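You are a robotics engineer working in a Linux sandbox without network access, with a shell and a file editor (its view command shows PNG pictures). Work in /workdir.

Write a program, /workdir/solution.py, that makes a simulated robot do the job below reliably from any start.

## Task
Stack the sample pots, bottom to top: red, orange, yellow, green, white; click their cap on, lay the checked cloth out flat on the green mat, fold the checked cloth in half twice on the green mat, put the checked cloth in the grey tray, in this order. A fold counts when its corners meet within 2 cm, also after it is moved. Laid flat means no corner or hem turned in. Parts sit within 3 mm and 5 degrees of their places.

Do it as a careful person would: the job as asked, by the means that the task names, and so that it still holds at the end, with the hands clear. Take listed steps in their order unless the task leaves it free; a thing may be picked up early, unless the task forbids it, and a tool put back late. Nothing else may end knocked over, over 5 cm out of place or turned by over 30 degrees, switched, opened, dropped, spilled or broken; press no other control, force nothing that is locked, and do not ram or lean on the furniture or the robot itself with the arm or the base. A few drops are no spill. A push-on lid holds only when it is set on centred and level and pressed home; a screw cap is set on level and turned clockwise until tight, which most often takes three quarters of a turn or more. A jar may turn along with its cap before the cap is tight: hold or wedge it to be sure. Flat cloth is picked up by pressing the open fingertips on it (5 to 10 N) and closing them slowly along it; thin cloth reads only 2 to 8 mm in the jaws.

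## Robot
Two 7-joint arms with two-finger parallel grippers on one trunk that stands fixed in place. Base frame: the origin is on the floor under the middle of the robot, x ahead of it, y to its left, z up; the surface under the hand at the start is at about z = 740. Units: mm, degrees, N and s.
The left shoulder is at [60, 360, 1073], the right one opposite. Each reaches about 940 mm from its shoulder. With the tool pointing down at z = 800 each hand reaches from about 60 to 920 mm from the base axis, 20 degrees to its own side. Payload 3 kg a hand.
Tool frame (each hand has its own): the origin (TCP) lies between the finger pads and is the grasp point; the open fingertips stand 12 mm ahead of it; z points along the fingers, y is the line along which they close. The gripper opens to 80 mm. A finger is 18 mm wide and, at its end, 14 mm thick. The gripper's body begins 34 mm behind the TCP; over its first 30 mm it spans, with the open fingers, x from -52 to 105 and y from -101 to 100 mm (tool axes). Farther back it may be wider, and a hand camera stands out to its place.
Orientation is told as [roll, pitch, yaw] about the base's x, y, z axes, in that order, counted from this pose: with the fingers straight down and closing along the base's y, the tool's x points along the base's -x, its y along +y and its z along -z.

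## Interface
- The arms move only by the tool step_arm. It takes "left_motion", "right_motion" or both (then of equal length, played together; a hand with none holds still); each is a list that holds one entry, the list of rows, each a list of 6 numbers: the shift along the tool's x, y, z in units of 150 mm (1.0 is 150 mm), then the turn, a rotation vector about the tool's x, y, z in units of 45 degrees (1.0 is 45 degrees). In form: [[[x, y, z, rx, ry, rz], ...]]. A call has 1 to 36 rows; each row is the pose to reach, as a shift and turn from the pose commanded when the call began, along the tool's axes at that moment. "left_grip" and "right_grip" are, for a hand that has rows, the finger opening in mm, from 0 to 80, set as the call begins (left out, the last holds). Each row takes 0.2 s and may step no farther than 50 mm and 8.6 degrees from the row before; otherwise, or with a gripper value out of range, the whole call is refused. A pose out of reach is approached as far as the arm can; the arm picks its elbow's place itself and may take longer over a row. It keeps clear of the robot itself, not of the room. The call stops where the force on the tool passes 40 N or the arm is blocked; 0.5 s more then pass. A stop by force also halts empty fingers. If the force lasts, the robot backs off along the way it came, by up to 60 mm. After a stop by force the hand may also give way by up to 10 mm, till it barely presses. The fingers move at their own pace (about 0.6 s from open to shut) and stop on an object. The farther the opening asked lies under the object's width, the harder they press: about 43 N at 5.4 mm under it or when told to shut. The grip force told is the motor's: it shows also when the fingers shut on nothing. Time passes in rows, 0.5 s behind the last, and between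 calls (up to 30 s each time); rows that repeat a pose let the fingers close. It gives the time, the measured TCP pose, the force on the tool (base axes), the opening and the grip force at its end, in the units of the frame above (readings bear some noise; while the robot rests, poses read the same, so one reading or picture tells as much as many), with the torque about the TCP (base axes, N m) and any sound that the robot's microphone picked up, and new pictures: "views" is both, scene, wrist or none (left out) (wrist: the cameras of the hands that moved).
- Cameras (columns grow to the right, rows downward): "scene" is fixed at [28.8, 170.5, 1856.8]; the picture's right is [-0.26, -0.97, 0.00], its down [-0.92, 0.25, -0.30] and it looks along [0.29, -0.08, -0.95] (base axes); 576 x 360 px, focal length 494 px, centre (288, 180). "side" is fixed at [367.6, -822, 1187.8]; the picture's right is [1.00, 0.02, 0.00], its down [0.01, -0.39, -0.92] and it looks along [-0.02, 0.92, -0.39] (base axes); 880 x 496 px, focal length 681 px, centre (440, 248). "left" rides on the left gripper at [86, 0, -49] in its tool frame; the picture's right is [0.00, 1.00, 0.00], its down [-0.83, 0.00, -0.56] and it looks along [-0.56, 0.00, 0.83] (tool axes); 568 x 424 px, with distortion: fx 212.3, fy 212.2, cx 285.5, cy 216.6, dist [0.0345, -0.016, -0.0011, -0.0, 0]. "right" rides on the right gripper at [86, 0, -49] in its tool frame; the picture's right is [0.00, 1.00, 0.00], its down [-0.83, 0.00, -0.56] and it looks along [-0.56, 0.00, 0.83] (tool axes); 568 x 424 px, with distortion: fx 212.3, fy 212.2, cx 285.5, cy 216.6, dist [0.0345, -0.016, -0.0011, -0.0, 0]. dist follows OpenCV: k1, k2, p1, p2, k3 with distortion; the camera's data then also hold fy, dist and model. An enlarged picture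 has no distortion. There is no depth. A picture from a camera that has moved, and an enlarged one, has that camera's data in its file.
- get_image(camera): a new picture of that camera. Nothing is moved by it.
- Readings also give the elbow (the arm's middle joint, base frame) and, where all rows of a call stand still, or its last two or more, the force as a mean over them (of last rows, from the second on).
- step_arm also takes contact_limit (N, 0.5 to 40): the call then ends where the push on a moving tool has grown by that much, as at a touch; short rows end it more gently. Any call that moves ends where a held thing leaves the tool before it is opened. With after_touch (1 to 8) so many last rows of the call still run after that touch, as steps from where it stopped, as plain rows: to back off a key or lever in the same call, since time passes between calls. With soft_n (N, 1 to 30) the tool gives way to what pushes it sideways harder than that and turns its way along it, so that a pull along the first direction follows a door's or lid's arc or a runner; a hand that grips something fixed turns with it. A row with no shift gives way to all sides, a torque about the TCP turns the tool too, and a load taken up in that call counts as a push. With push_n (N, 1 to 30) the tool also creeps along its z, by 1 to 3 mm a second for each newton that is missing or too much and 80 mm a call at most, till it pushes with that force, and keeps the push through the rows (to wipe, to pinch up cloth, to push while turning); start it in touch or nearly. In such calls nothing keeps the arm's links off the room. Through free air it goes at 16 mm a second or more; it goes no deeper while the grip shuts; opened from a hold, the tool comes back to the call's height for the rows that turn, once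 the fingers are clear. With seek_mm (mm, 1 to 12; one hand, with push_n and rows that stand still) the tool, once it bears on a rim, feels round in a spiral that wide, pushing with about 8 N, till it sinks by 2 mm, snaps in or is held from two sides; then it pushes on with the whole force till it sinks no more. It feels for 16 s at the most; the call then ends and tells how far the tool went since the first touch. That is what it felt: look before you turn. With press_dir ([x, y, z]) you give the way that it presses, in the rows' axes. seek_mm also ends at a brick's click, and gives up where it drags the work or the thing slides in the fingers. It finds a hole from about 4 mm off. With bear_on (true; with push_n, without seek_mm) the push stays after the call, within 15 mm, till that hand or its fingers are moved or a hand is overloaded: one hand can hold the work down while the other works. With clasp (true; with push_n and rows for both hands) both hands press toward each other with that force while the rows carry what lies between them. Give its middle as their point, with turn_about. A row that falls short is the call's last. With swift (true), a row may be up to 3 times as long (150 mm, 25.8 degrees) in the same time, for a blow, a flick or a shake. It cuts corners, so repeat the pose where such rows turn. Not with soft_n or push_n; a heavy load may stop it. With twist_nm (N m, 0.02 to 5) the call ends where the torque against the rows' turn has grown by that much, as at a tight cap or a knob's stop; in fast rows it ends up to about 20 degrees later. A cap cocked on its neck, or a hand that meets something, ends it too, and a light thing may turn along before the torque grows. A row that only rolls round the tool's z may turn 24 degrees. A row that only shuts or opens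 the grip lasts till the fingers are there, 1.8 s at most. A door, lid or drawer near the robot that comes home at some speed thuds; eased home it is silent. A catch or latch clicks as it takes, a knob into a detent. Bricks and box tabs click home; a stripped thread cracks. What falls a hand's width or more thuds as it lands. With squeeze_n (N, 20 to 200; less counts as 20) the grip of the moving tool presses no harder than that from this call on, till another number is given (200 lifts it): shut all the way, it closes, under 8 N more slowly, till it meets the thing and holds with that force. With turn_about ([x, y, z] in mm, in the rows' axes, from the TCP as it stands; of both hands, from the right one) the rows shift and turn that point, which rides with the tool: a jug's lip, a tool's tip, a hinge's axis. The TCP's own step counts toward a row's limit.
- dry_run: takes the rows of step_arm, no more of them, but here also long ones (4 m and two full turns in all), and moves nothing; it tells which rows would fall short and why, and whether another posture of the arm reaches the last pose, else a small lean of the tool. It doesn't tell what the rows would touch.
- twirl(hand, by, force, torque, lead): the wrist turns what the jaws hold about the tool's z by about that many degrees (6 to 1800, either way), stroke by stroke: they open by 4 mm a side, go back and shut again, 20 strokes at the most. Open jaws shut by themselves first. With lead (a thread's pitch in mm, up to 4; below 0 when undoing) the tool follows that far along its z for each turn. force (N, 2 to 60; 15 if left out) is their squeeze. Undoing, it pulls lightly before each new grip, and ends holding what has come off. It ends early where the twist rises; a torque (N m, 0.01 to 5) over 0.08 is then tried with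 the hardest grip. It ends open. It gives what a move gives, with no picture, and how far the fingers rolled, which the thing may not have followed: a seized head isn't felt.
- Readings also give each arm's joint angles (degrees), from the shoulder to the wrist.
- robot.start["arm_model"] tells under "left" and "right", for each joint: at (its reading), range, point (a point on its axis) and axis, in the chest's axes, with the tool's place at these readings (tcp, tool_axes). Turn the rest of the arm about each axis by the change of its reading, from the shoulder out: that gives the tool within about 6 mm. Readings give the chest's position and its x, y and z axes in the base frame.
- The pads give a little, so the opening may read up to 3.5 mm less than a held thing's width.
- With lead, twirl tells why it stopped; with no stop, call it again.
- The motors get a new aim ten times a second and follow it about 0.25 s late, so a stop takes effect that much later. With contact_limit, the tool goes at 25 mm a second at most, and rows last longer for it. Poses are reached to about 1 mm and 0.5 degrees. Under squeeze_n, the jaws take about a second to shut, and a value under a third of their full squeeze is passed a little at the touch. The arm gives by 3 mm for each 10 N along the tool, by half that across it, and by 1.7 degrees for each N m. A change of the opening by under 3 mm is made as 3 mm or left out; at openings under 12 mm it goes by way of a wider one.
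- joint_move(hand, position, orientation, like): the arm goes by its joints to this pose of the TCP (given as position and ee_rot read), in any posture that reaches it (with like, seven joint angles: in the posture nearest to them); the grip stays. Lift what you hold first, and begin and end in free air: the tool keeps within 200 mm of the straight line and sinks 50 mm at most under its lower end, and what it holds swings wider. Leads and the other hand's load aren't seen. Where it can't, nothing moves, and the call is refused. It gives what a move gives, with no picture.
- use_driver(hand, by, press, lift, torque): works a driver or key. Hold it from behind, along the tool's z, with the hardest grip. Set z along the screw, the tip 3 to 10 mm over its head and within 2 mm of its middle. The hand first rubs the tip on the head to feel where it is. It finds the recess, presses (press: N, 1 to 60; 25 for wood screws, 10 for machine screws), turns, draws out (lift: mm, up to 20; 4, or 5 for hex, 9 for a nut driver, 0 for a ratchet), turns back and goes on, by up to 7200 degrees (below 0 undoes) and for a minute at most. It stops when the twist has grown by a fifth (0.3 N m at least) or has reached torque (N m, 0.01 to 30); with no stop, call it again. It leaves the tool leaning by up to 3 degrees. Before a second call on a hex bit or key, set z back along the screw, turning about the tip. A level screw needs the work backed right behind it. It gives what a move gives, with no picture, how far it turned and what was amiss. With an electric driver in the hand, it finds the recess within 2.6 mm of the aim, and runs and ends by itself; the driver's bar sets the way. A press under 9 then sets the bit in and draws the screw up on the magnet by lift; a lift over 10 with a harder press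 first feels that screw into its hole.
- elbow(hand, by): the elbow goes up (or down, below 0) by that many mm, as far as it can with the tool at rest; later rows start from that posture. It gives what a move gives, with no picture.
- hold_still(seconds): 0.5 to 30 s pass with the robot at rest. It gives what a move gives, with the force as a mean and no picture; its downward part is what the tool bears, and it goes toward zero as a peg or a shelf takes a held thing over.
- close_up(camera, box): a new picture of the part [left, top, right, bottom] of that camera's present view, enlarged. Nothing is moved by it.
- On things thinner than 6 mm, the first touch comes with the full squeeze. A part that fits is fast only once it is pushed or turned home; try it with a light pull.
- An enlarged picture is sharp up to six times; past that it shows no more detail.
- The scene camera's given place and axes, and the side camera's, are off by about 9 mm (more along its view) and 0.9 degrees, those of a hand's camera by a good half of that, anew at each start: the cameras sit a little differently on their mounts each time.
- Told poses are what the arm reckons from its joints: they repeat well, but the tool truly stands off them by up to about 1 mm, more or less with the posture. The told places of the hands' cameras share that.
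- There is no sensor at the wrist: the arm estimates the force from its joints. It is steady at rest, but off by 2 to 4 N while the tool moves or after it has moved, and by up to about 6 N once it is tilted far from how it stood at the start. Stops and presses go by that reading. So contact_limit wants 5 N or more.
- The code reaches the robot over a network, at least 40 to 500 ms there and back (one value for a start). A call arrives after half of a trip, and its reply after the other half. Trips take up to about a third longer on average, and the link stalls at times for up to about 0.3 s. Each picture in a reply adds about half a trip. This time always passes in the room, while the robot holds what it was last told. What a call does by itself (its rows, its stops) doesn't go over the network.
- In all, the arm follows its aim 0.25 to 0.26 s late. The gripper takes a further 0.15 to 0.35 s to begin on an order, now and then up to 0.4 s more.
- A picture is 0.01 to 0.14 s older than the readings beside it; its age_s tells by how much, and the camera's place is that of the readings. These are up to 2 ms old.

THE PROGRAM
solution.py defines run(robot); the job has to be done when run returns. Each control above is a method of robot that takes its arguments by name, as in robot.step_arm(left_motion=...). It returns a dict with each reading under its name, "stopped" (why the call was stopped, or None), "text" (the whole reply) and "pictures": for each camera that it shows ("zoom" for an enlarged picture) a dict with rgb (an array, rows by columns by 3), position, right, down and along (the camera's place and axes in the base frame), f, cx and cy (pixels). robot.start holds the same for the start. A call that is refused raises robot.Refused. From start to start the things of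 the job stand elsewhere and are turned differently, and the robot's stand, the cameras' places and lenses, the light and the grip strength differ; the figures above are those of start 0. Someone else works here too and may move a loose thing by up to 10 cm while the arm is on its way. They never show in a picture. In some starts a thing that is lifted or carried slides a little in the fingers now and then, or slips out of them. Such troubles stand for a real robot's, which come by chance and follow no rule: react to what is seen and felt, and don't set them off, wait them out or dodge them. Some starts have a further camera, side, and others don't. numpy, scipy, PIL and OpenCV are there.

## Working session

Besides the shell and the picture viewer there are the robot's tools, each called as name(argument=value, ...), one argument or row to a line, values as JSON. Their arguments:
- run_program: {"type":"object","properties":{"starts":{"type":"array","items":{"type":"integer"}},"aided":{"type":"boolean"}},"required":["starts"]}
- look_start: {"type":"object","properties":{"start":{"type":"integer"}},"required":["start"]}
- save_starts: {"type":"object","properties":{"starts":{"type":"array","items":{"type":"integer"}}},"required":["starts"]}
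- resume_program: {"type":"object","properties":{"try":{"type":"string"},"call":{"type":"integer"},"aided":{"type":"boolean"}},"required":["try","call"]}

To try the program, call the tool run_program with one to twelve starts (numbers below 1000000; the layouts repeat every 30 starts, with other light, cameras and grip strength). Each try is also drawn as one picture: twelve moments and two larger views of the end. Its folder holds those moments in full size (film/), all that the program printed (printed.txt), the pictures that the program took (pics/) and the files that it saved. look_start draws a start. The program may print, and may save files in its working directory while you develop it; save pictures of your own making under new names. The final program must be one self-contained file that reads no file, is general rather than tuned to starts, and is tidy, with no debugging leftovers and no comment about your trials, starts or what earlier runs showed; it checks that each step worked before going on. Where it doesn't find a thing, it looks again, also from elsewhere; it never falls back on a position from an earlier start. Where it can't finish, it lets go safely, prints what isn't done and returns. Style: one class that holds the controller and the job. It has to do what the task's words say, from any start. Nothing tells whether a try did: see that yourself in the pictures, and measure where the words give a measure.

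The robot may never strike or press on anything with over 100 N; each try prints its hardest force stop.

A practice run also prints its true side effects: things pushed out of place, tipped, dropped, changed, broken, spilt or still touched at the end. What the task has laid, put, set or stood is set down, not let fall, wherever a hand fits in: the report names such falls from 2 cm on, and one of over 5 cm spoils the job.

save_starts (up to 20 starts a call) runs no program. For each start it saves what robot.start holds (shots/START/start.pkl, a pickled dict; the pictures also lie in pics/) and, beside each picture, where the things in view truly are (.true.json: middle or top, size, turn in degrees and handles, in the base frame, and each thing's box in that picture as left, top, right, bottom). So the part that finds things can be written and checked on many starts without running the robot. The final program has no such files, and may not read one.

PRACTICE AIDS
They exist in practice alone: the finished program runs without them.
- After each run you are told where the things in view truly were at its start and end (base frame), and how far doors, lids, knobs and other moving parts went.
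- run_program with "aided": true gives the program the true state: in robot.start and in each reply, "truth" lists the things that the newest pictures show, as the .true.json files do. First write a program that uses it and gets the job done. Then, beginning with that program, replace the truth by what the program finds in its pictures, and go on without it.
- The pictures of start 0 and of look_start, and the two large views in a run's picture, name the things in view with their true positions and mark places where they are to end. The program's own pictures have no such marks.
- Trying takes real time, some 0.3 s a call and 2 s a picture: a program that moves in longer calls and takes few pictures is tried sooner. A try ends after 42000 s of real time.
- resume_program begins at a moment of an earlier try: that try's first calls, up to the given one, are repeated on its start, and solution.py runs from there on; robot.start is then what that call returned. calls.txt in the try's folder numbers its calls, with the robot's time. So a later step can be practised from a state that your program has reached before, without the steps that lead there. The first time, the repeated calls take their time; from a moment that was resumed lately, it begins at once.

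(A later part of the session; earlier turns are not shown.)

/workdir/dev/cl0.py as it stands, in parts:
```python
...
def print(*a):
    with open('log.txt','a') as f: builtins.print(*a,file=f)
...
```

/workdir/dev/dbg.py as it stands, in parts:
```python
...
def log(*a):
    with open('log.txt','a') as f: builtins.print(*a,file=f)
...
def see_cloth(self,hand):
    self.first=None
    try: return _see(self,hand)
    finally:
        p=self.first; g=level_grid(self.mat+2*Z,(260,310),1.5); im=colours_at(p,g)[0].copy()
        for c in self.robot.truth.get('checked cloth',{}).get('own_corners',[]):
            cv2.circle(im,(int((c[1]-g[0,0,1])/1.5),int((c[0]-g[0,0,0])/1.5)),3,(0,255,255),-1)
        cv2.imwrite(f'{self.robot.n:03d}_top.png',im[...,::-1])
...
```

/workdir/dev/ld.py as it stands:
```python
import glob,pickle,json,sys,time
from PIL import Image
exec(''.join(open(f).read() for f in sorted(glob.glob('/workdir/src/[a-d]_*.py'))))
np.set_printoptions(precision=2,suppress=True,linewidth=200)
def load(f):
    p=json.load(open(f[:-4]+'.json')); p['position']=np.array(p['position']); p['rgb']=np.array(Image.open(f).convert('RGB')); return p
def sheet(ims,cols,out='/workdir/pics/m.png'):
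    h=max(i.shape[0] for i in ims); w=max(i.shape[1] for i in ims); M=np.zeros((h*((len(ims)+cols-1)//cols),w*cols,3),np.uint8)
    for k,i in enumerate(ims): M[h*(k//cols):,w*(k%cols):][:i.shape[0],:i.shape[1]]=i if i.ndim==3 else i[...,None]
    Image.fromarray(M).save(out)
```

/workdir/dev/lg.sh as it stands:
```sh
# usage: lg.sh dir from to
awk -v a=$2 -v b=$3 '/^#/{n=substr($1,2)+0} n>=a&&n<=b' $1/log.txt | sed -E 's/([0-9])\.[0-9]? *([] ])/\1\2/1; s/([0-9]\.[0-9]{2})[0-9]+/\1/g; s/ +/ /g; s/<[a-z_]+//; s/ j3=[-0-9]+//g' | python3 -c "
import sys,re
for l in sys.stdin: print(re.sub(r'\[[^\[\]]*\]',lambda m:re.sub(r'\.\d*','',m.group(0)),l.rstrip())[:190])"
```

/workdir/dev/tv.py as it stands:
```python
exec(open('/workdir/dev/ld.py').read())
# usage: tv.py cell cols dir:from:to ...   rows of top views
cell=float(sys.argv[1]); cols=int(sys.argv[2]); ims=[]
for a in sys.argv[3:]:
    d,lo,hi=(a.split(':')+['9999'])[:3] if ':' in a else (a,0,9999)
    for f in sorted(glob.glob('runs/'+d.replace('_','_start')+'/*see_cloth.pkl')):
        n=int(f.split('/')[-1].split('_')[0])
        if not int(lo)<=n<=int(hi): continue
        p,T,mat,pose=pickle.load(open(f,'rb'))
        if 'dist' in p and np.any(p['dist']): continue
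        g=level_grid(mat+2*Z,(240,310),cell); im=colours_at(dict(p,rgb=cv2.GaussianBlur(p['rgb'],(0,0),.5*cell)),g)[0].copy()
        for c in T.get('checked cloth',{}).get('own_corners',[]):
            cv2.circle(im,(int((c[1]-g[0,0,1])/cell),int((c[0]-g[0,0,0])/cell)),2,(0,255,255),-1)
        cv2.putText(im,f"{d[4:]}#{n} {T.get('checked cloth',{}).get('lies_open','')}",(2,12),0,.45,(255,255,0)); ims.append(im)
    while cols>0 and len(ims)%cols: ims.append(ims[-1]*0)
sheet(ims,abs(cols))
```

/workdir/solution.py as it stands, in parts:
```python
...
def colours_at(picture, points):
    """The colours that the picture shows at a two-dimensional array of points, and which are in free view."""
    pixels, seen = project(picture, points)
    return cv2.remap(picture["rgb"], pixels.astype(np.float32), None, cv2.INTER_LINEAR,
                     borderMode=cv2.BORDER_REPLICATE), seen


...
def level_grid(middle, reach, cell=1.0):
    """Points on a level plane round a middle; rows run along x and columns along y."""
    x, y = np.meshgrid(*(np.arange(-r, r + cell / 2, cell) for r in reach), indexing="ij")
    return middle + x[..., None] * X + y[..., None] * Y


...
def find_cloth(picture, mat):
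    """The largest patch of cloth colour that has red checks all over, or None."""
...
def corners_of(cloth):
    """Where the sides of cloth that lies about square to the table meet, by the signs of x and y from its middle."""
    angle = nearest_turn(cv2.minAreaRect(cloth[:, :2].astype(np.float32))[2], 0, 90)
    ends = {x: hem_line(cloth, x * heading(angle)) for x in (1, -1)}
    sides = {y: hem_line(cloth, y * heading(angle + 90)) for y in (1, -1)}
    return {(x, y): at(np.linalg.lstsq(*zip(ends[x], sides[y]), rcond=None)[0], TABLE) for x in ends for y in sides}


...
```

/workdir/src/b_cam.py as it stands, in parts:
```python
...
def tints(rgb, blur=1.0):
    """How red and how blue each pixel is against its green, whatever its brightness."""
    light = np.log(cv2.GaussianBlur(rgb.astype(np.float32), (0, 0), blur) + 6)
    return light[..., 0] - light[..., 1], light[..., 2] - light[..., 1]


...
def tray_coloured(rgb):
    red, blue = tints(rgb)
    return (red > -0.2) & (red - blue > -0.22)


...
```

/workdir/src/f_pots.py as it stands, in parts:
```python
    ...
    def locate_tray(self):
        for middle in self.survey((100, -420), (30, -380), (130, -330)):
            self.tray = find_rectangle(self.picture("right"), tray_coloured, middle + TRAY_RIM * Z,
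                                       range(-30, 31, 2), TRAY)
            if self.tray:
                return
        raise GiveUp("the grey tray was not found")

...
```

View /workdir/pics/m.png

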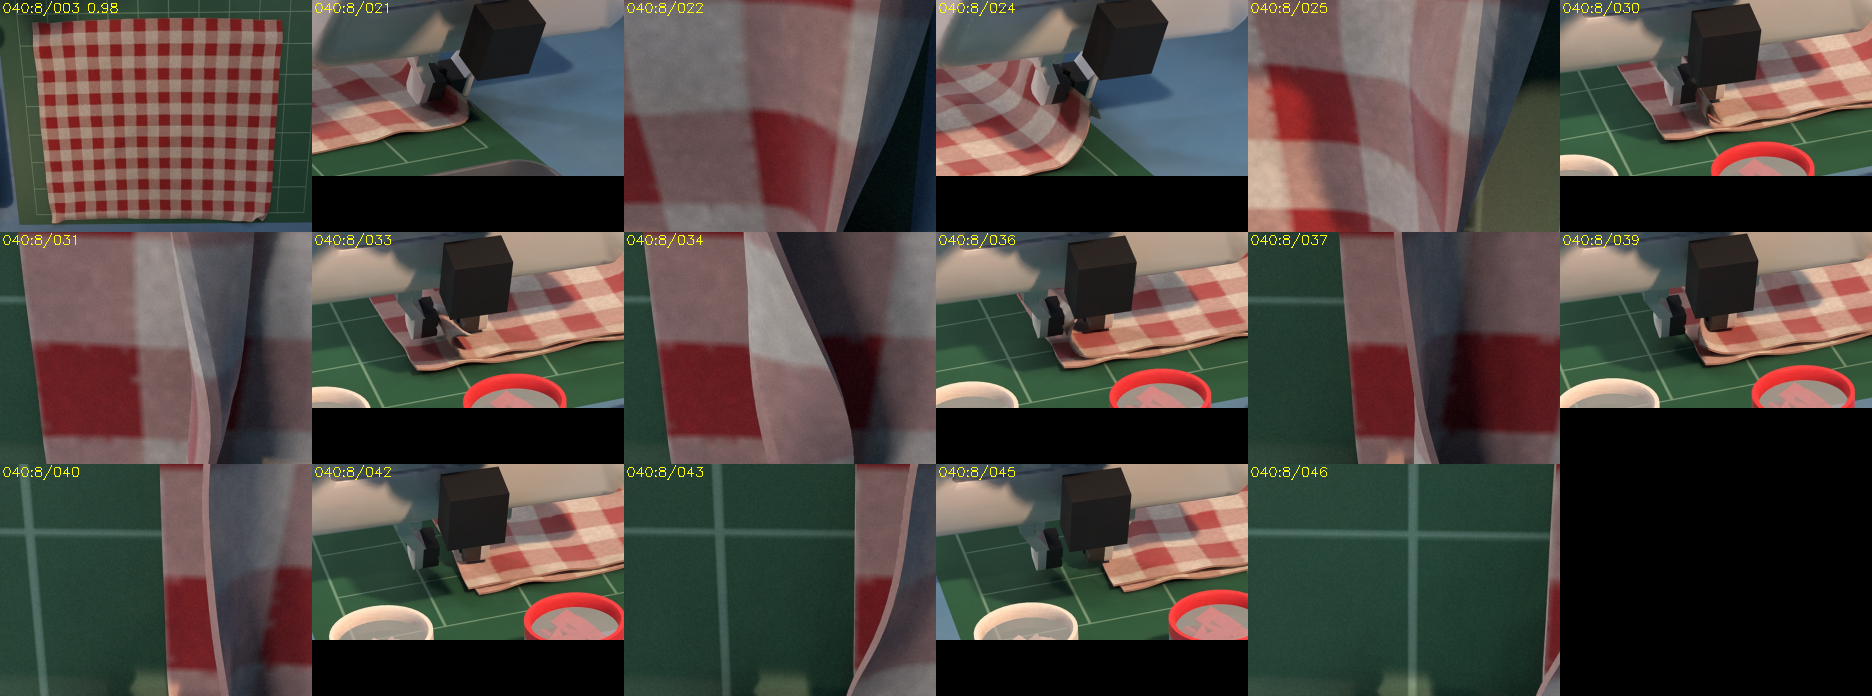

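```bash
cd /workdir; R=runs/038_start; for s in 7 9 11 19; do echo == $s; grep -B1 "SETBACK the right hand" $R$s/log.txt | grep "^#" | sed -E 's/ l\[.*j3=[-0-9]+ r/ r/; s/\.[0-9]?//g; s/ +/ /g; s/F.*j3/j3/; s/hover<pinch//' | cut -c1-170 | head -4; done; sh dev/lg.sh ${R}11 378 382;  sh dev/lg.sh ${R}17 64 65; sh dev/lg.sh ${R}11 256 258; sh dev/lg.sh ${R}3 127 130;  sh dev/lg.sh ${R}3 82 84; sh dev/lg.sh ${R}15 133 135; sh dev/lg.sh ${R}19 191 193
```

```text
== 7
#182 412  r[687 175 908] [ -1 14 -89] j3=-43 
#228 511  r[455 343 879] [ 1 15 -87] j3=-76 right hand out of reach, : row 2 (row 2: joint 7 at its end (1 is at the shoulder); short by 21 mm and 0 degrees)
#304 672  right hand out of reach, : row 15 (row 15: joint 7 at its end (1 is at the shoulder); short by 11 mm and 4 degrees)
#313 697  right hand out of reach, : row 13 (row 13: joint 7 at its end (1 is at the shoulder); short by 8 mm and 2 degrees)
== 9
#54 118  r[437 332 856] [ 1 15 -89] j3=-70 right hand out of reach, : row 13 (row 13: joint 7 at its end (1 is at the shoulder); short by 11 mm and 3 degrees)
#240 525  right hand out of reach, : row 16 (row 16: joint 7 at its end (1 is at the shoulder); short by 7 mm and 3 degrees)
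== 11
#42 74  r[455 341 862 ] [ 1 15 -86] j3=-64 right hand out of reach, : row 13 (row 13: joint 7 at its end (1 is at the shoulder); short by 18 mm and 6 degrees)
#116 219  r[490 253 863] [ 1 16 -101] j3=-74 right hand out of reach, : row 1 (row 1: joint 7 at its end (1 is at the shoulder); short by 11 mm and 0 degrees)
#288 544  r[548 234 958] [ 0 17 -11] j3=3 right hand out of reach, : row 4 (row 4: the arm is stretched; short by 9 mm and 1 degrees) 
#321 607  r[461 339 856] [ 1 15 -87] j3=-73 right hand out of reach, : row 13 (row 13: joint 7 at its end (1 is at the shoulder); short by 11 mm and 4 degrees) 
== 19
#42 78  r[526 316 863] [ 1 15 -46] j3=-0 right hand out of reach, : row 8 (row 8: the arm is stretched; short by 17 mm and 3 degrees)
#81 158  r[422 393 872 ] [ 1 15 -75] j3=-77 right hand out of reach, : row 12 (row 12: joint 7 at its end (1 is at the shoulder); short by 18 mm and 5 degrees)
#248 518  r[548 238 922 ] [ 0 16 -7] j3=23 right hand out of reach, : row 5 (row 5: the arm is stretched; short by 17 mm and 1 degrees) 
#293 609  r[529 251 985] [ -0 18 -16] j3=23 right hand out of reach, : row 4 (row 4: the arm is stretched; short by 12 mm and 2 degrees) 
#378 729 carry l[ 380 557 1178] [-0 14 89] F-0.2 o1.9 g22 r[ 378 119 1178] [14 0 0] F1.7 o1.9 g22
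#379 733 fling l[ 379 590 1180] [-0 14 89] F-0.5 o1.9 g22 r[ 380 88 1180 ] [14 0 0] F0.8 o1.9 g22
span 501.60
#380 735 carry l[ 368 575 1075] [-0 14 89] F-0.8 o1.9 g22 r[ 370 103 1075] [15 -0 0 ] F2.6 o1.9 g22
#381 737 carry l[355 576 794] [-1 15 89] F1.1 o1.9 g22 r[357 104 794] [15 -0 0] F1.3 o1.9 g22 stopped in row 8 (right hand): the force on the tool passed its limit at 110 N
SETBACK stopped in row 8 (right hand): the force on the tool passed its limit at 110 N (the readings are from after the stop); the commanded pose is now the measured one
#382 742 put_down l[498 505 790] [-0 -0 0] F0.1 o1.9 g22 r[498 224 790] [0 0 0 ] F1.0 o1.9 g22
#64 115 carry l[ 370 521 1074] [ 0 15 90] F-0.5 o1.9 g42 r[ 370 49 1075] [15 0 -0] F-0.7 o1.6 g42
#65 118 carry l[350 520 788] [-0 15 90 ] F-1.4 o1.9 g42 r[351 50 789] [14 -0 0] F-1.2 o1.6 g42 stopped in row 8 (right hand): the force on the tool passed its limit at 54 N
SETBACK stopped in row 8 (right hand): the force on the tool passed its limit at 54 N (the readings are from after the stop); the commanded pose is now the measured one
#256 495 pinch l[312 585 755] [-1 24 7] F9.4 o12.6 g0
#257 496 pinch l[312 584 756 ] [-1 24 7] F2.7 o2.4 g22
#258 498 park r[ 479 -84 1050] [ 0 -0 -0] F0.5 o39.8 g0 stopped in row 2 (left hand): the force on the tool passed its limit at 51 N
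SETBACK stopped in row 2 (left hand): the force on the tool passed its limit at 51 N (the readings are from after the stop); the commanded pose is now the measured one
#128 238 hover r[ 416 -148 849] [ -1 15 -68] F0.2 o36.9 g0
edge right -2.00
#130 240 press r[ 420 -147 786] [ -2 15 -68] F3.0 o37.2 g0 stopped in row 4 (right hand): the force on the tool passed its limit at 88 N
SETBACK stopped in row 4 (right hand): the force on the tool passed its limit at 88 N (the readings are from after the stop); the commanded pose is now the measured one
#82 145 pinch l[653 419 755] [ 1 15 94] F6.6 o3.4 g4 r[664 78 754] [ -1 15 -87] F7.7 o3.8 g4
#83 150 carry l[ 381 391 1179] [ 0 14 89] F1.6 o3.0 g3 r[ 378 70 1179] [ 0 14 -90] F-0.2 o3.0 g3
#84 152 fling l[ 381 417 1179] [ 0 14 89] F-0.1 o3.0 g2 r[ 379 47 1179] [ 0 15 -90 ] F-0.6 o0.0 g18 stopped in row 9 (right hand): the held thing left the tool
span 370.40
#133 252 press l[291 431 756 ] [ 0 15 45] F1.0 o0.0 g26 stopped in row 10 (left hand):
#134 254 press l[290 430 757] [ 0 15 45] F0.4 o0.0 g26 stopped in row 3 (left hand): the force on the tool passed its limit at 67 N
#135 255 smooth l[290 431 756] [-0 14 45] F-0.9 o0.0 g26 stopped in row 2 (left hand): the force on the tool passed its limit at 69 N
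#191 399 press l[361 541 756 ] [ 0 15 45] F-0.8 o0.0 g17 stopped in row 10 (left hand):
#192 400 press l[361 542 755] [-0 14 45] F7.3 o0.0 g16
#193 402 smooth l[361 541 755] [-0 14 45] F10.3 o0.0 g17 stopped in row 3 (left hand): the force on the tool passed its limit at 56 N
```

```bash
cd /workdir; python3 dev/tv.py 3.2 -10 038_11 038_9 038_19 038_3:0:350
```

```text
(no output)
```

View /workdir/pics/m.png

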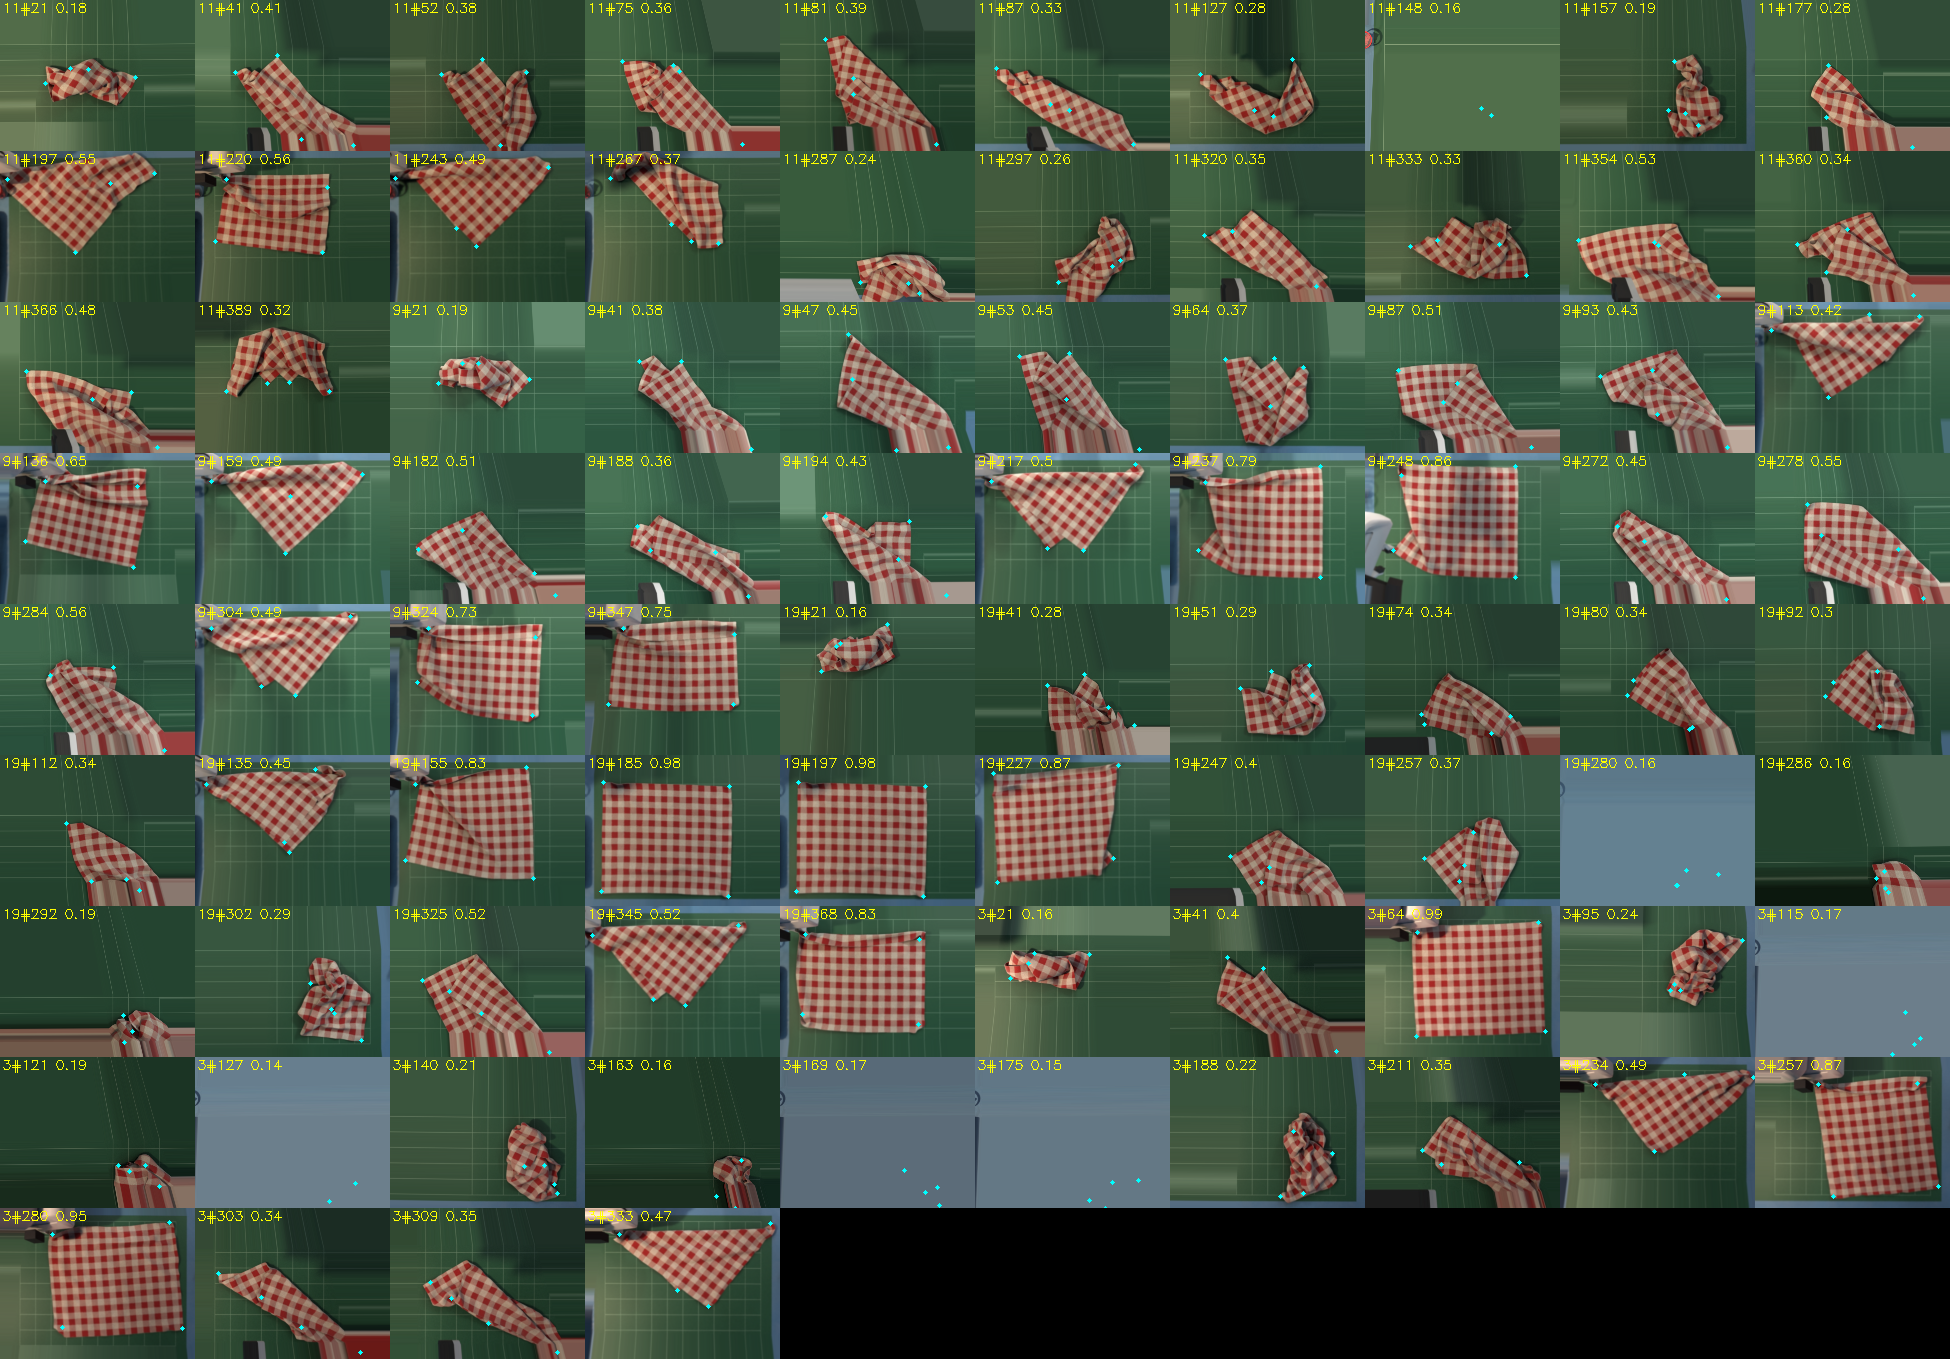

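```bash
cd /workdir; python3 - <<'E'
exec(open('/workdir/dev/ld.py').read())
ims=[]
for s,n in ((19,279),(19,285),(3,114),(3,168),(11,147),(11,286)):
    f=[f for f in sorted(glob.glob(f'runs/038_start{s}/*see_cloth.pkl')) if int(f.split('/')[-1][:3])>=n][0]
    p,T,mat,pose=pickle.load(open(f,'rb')); ims.append(p['rgb'][40:330,200:]); t=T['checked cloth']; print(s,n,pose['left'][0],t['own_corners'],t['top_z'])
f=sorted(glob.glob('runs/038_start15/*locate_tray.pkl'))
for g in f[:2]:
    p=pickle.load(open(g,'rb'))[0]; ims.append(p['rgb'][:290,100:468]); 
    r,b=tints(p['rgb']); ims.append((tray_coloured(p['rgb'])*255).astype(np.uint8)[:290,100:468]); break
sheet(ims,4)
E
sh dev/lg.sh runs/038_start19 256 278 | grep -E "carry|hover|#27[0-3]"; sh dev/lg.sh runs/038_start3 94 113 | grep -E "carry|hover|#10[7]"
```

```text
19 279 [719.3 590.5 799.1] [[626.0, 489.0, 750.0], [674.0, 461.0, 758.0], [675.0, 458.0, 743.0], [638.0, 592.0, 741.0]] 809.0
19 285 [718.5 589.8 798.6] [[697.0, 510.0, 742.0], [652.0, 472.0, 759.0], [630.0, 497.0, 744.0], [686.0, 503.0, 743.0]] 806.0
3 114 [720.1 413.6 800.7] [[598.0, 363.0, 741.0], [732.0, 321.0, 768.0], [681.0, 413.0, 750.0], [701.0, 391.0, 741.0]] 806.0
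3 168 [720.  412.6 799.4] [[622.0, 281.0, 741.0], [692.0, 348.0, 763.0], [677.0, 387.0, 741.0], [732.0, 392.0, 741.0]] 815.0
11 147 [719.8 589.4 799. ] [[629.0, 490.0, 779.0], [804.0, 529.0, 772.0], [605.0, 456.0, 759.0], [758.0, 505.0, 741.0]] 811.0
11 286 [718.9 591.2 797.3] [[684.0, 495.0, 744.0], [680.0, 342.0, 742.0], [753.0, 335.0, 746.0], [715.0, 531.0, 741.0]] 807.0
#261 541 hover l[567 563 849] [-1 25 21] F0.1 o37.1 g0
#270 554 pinch l[568 559 757] [-1 25 21] F4.0 o13.6 g3
#271 560 pinch l[568 559 757] [-1 25 21] F5.4 o4.9 g4
#272 561 pinch l[568 559 757] [-1 25 21] F5.5 o4.9 g5
#273 563 pinch l[568 559 757] [-1 25 21] F5.4 o4.9 g5
#276 570 carry l[ 593 409 1294] [ 0 -0 20] F0.6 o2.4 g24
#277 574 carry l[719 590 799] [ 0 -0 20] F1.5 o2.4 g24
#99 183 hover l[404 247 850] [ 1 25 -19] F1.5 o36.9 g0
#107 193 pinch l[407 248 757] [ 1 24 -19] F6.7 o17.9 g0
#111 202 carry l[ 593 233 1294] [-0 0 19] F-2.0 o3.0 g23
#112 205 carry l[719 412 800] [ 0 -0 20] F-0.2 o3.0 g23
```

View /workdir/pics/m.png

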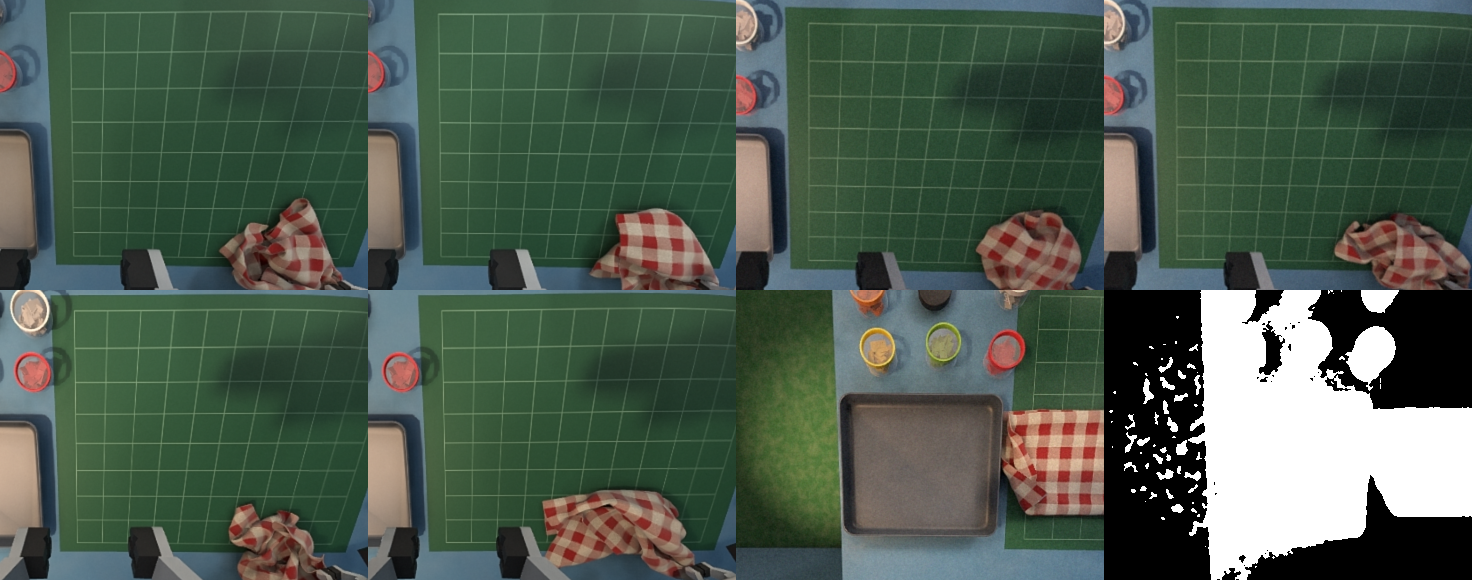

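```bash
cd /workdir; for r in 033 034 035; do echo "--- $r"; awk '/^def run/{p=1} p' runs/${r}_start0/solution.py | tail -n +3 | grep -E "pinch|for " | cut -c1-160; done; grep -l "66" runs/03[345]_start0/solution.py; ls runs/03[345]_start0/*.png | sed 's/runs.//; s/_start0//' | tr '\n' ' '
```

```text
--- 033
    j.move({hand: j.shifted(hand, 45 * X + 8 * Z) for hand in HANDS}, step=8)
--- 034
    for hand,(sx,sy),share,bite in (('right',(-1,-1),0,66),('left',(0,1),.5,50),('left',(1,0),.5,66),('right',(0,-1),.5,30)):
        j.pinch({hand:(p,inw)},bite)
--- 035
    for close in (22,14):
        for o in np.linspace(40,close,5): j.move(pr,grip=o,pressing=True)
runs/033_start0/solution.py
runs/034_start0/solution.py
runs/035_start0/solution.py
033/005_a.png 033/007_b.png 033/012_top.png 033/film.png 034/003_top.png 034/025_a.png 034/032_top.png 034/054_top.png 034/079_top.png 034/093_a.png 034/100_top.png 034/102_z.png 034/film.png 035/003_top.png 035/006_a.png 035/015_b.png 035/019_top.png 035/032_c.png 035/036_top.png 035/049_c.png 035/film.png 
```

```bash
cd /workdir; awk '/^def run/{p=1} p' runs/034_start0/solution.py | tail -n +3 | cut -c1-170; grep -E "^(cloth|shot)" runs/034_start0/log.txt | sed -E 's/.*\[\[/[[/' | head -3; python3 - <<'E'
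exec(open('/workdir/dev/ld.py').read())
ims=[]
def crop(f,k,lab):
    p,T,mat,pose=pickle.load(open(f,'rb')); c=corners_of(find_cloth(p,mat))[k]
    g=level_grid(c+2*Z-25*(k[0]*X+k[1]*Y),(55,55),.5); im=colours_at(p,g)[0].copy()
    for c in T['checked cloth']['own_corners']: cv2.circle(im,(int((c[1]-g[0,0,1])*2),int((c[0]-g[0,0,0])*2)),3,(0,255,255),-1)
    cv2.putText(im,lab,(2,12),0,.45,(255,255,0)); ims.append(im)
for n in ('003','032'): crop(f'runs/034_start0/{n}_see_cloth.pkl',(-1,-1),n)
for s,n in ((0,111),(1,188),(13,120),(8,111),(7,143),(19,185),(3,386),(17,218)):
    for k in ((-1,-1),(-1,1),(1,-1),(1,1))[2*(s==17):]: crop(f'runs/038_start{s}/{n}_see_cloth.pkl',k,f'{s}')
sheet(ims[2:]+ims[:2],8)
E
```

```text
    for hand,(sx,sy),share,bite in (('right',(-1,-1),0,66),('left',(0,1),.5,50),('left',(1,0),.5,66),('right',(0,-1),.5,30)):
        c=corners_of(j.overview())
        if hand=='right': j.park('left')
        p=c[sx,sy] if sx and sy else (c[1,sy]+c[-1,sy])/2 if sy else (c[1,1]+c[1,-1])/2
        inw=-unit(sx*X+sy*Y)
        j.pinch({hand:(p,inw)},bite)
        a=j.aim[hand]
        j.move({hand:j.shifted(hand,60*Z+15*inw)},grip=0,rest=15)
        if hand=='right': shot(j,'a',j.place('right'),70)
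        j.move({hand:(a[0]+12*Z-10*inw,a[1])},step=20)
        j.set_grip([hand],70)
        j.move({hand:[j.shifted(hand,-30*inw+10*Z),j.raised(hand,880)]},step=20)
        if hand=='right': j.park('right')
    j.overview(); j.park('left'); shot(j,'z',j.mat+50*X,260)
[[367, 115, 742], [717, 129, 742], [704, 534, 742], [374, 518, 747]] 0.95
[[394, 130, 826], [693, 107, 741], [697, 512, 742], [359, 499, 747]] 0.93
[[348, 93, 741], [688, 102, 741], [691, 504, 742], [353, 492, 747]] 0.96
```

View /workdir/pics/m.png

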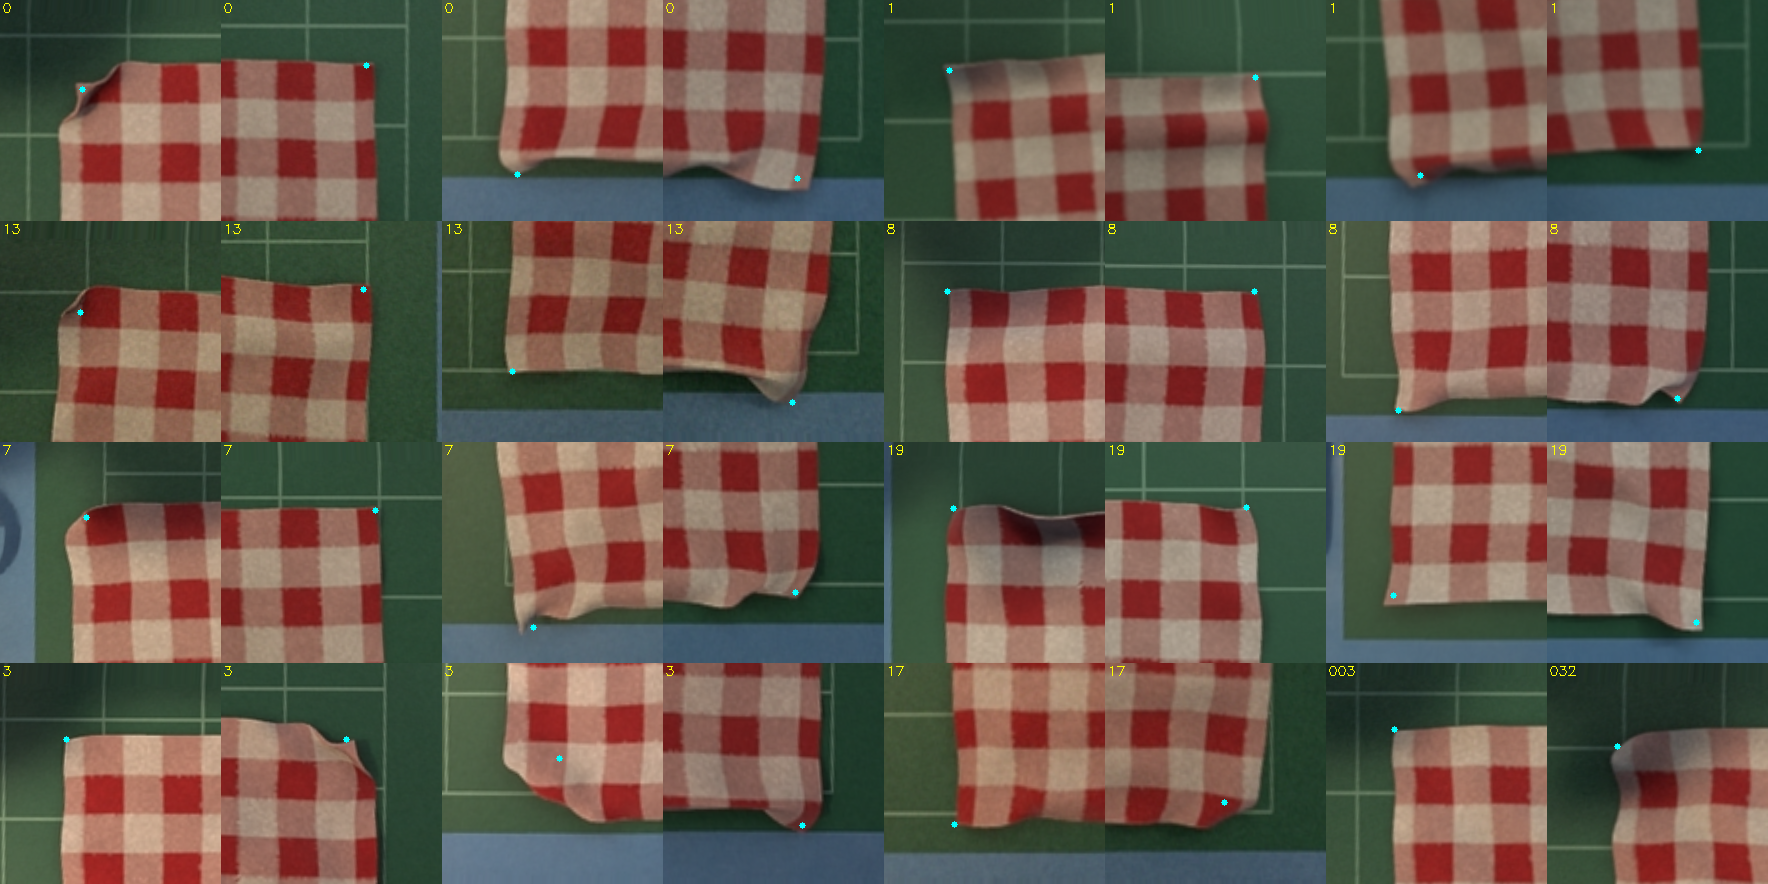

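```bash
cd /workdir; python3 - <<'E'
import glob,re
for d in sorted(glob.glob('runs/038_*')):
    L=[l for l in open(d+'/log.txt') if l[0]=='#']; out=[]
    for i,(a,b) in enumerate(zip(L,L[1:])):
        if a.split()[2].startswith('pinch') and not b.split()[2].startswith('pinch'):
            c=next((l for l in L[i+1:i+4] if l.split()[2].startswith('carry')),'')
            f=lambda l:dict((h,f'{o}/{g}') for h,o,g in re.findall(r' ([lr])\[.*? o([-\d.]+) g(\d+)',l))
            k={'fold_lengthwise':'1','fold_across':'2','put_in_tray':'T','fling_by_hem':'H'}.get(a.split()[2].split('<')[1],'')
            out+=[f'{k}{h}{v}'+('>'+f(c).get(h,'-') if int(v.split('/')[1])<12 else '') for h,v in f(a).items() if k or int(v.split('/')[1])<12]
    print(d[14:],' '.join(out))
E
```

```text
0 r2.6/8>2.6/8 Hl2.6/19 Hr2.3/43 Hl2.3/43 Hr4.0/5>2.3/43 1l2.3/44 1r3.6/6>2.0/43 2l3.6/5>3.6/5 Tr6.6/9>4.0/43
1 l4.6/6>1.9/21 l3.6/2>- l3.0/4>2.8/3 Hl3.2/2>3.0/2 Hr2.8/21 Hl4.1/3>1.8/21 Hr2.5/21 1l2.2/21 1r4.4/5>2.5/21 2l6.7/11>6.6/11 Tr8.1/7>4.1/21
11 l3.8/5>1.9/22 l2.1/9>1.9/9 l4.8/2>2.2/22 l4.6/5>2.7/22
13 r2.5/6>2.2/5 Hl2.5/26 Hr3.8/6>1.8/26 Hl4.6/3>2.4/26 Hr5.2/6>2.4/26 1l2.5/9>2.5/9 1r3.6/4>2.2/26 2l2.9/26 Tr7.3/9>5.2/4
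15 l3.5/5>2.2/37 l2.3/6>2.0/6 Hl2.6/6>2.5/5 Hr3.0/7>3.0/7 Hl2.3/37 Hr2.2/37 1l3.1/4>2.8/4 1r3.2/5>3.0/4 2l4.1/10>4.0/9
17 r2.2/5>1.6/42 l3.5/8>1.6/42 r3.5/6>1.9/42 l2.9/5>1.9/42 Hl2.2/42 Hr1.9/42 Hl1.9/42 Hr1.9/42 1l6.7/19 1r4.8/10>2.2/42 2l6.1/19 Tr2.9/42
18 r4.4/4>2.2/21 Hl2.4/21 Hr2.4/20 Hl3.7/3>2.0/21 Hr3.1/2>2.4/21 Hl3.1/21 Hr2.2/21 1l3.7/3>2.2/21 1r4.2/4>2.4/21 2l4.4/7>3.3/4 Tr2.6/21
19 l4.9/5>2.7/24 r5.1/3>1.9/24 Hl2.6/8>2.6/8 Hr5.1/4>1.0/24 Hl4.1/4>2.6/24 Hr2.0/24 l4.9/5>2.4/24 l3.1/7>2.7/6 l4.2/4>1.9/24
3 r3.0/3>1.5/22 Hl3.4/4>3.0/3 Hr3.8/4>3.0/3 l6.8/8>2.7/23 l4.2/4>3.4/3 r4.6/4>1.5/23 l3.0/3>2.7/23 l4.6/3>2.3/23 l3.0/3>1.9/24 r4.6/6>3.0/2 l4.2/3>2.3/24 Hl2.3/23 Hr3.0/6>2.7/4 1l4.2/3>2.3/23 1r4.6/6>4.2/5 2l4.6/4>3.8/2 Tr4.2/23
7 l2.9/4>2.9/4 l4.4/7>1.7/40 Hl2.7/7>2.4/6 Hr3.2/4>2.4/40 Hl2.6/41 Hr0.0/31 l3.6/5>1.9/40 l4.1/6>2.4/40
8 Hl2.7/9>2.7/8 Hr2.7/8>2.7/8 Hl2.7/45 Hr2.3/45 1l2.7/6>2.7/6 1r3.0/6>2.7/5 2l4.6/45 Tr3.8/45
9 l2.1/6>2.1/6 l3.9/8>1.8/41 l2.1/5>2.1/5 l2.1/9>2.1/9 r5.2/10>2.3/41 l3.1/4>2.1/42 l2.9/9>2.9/8
```

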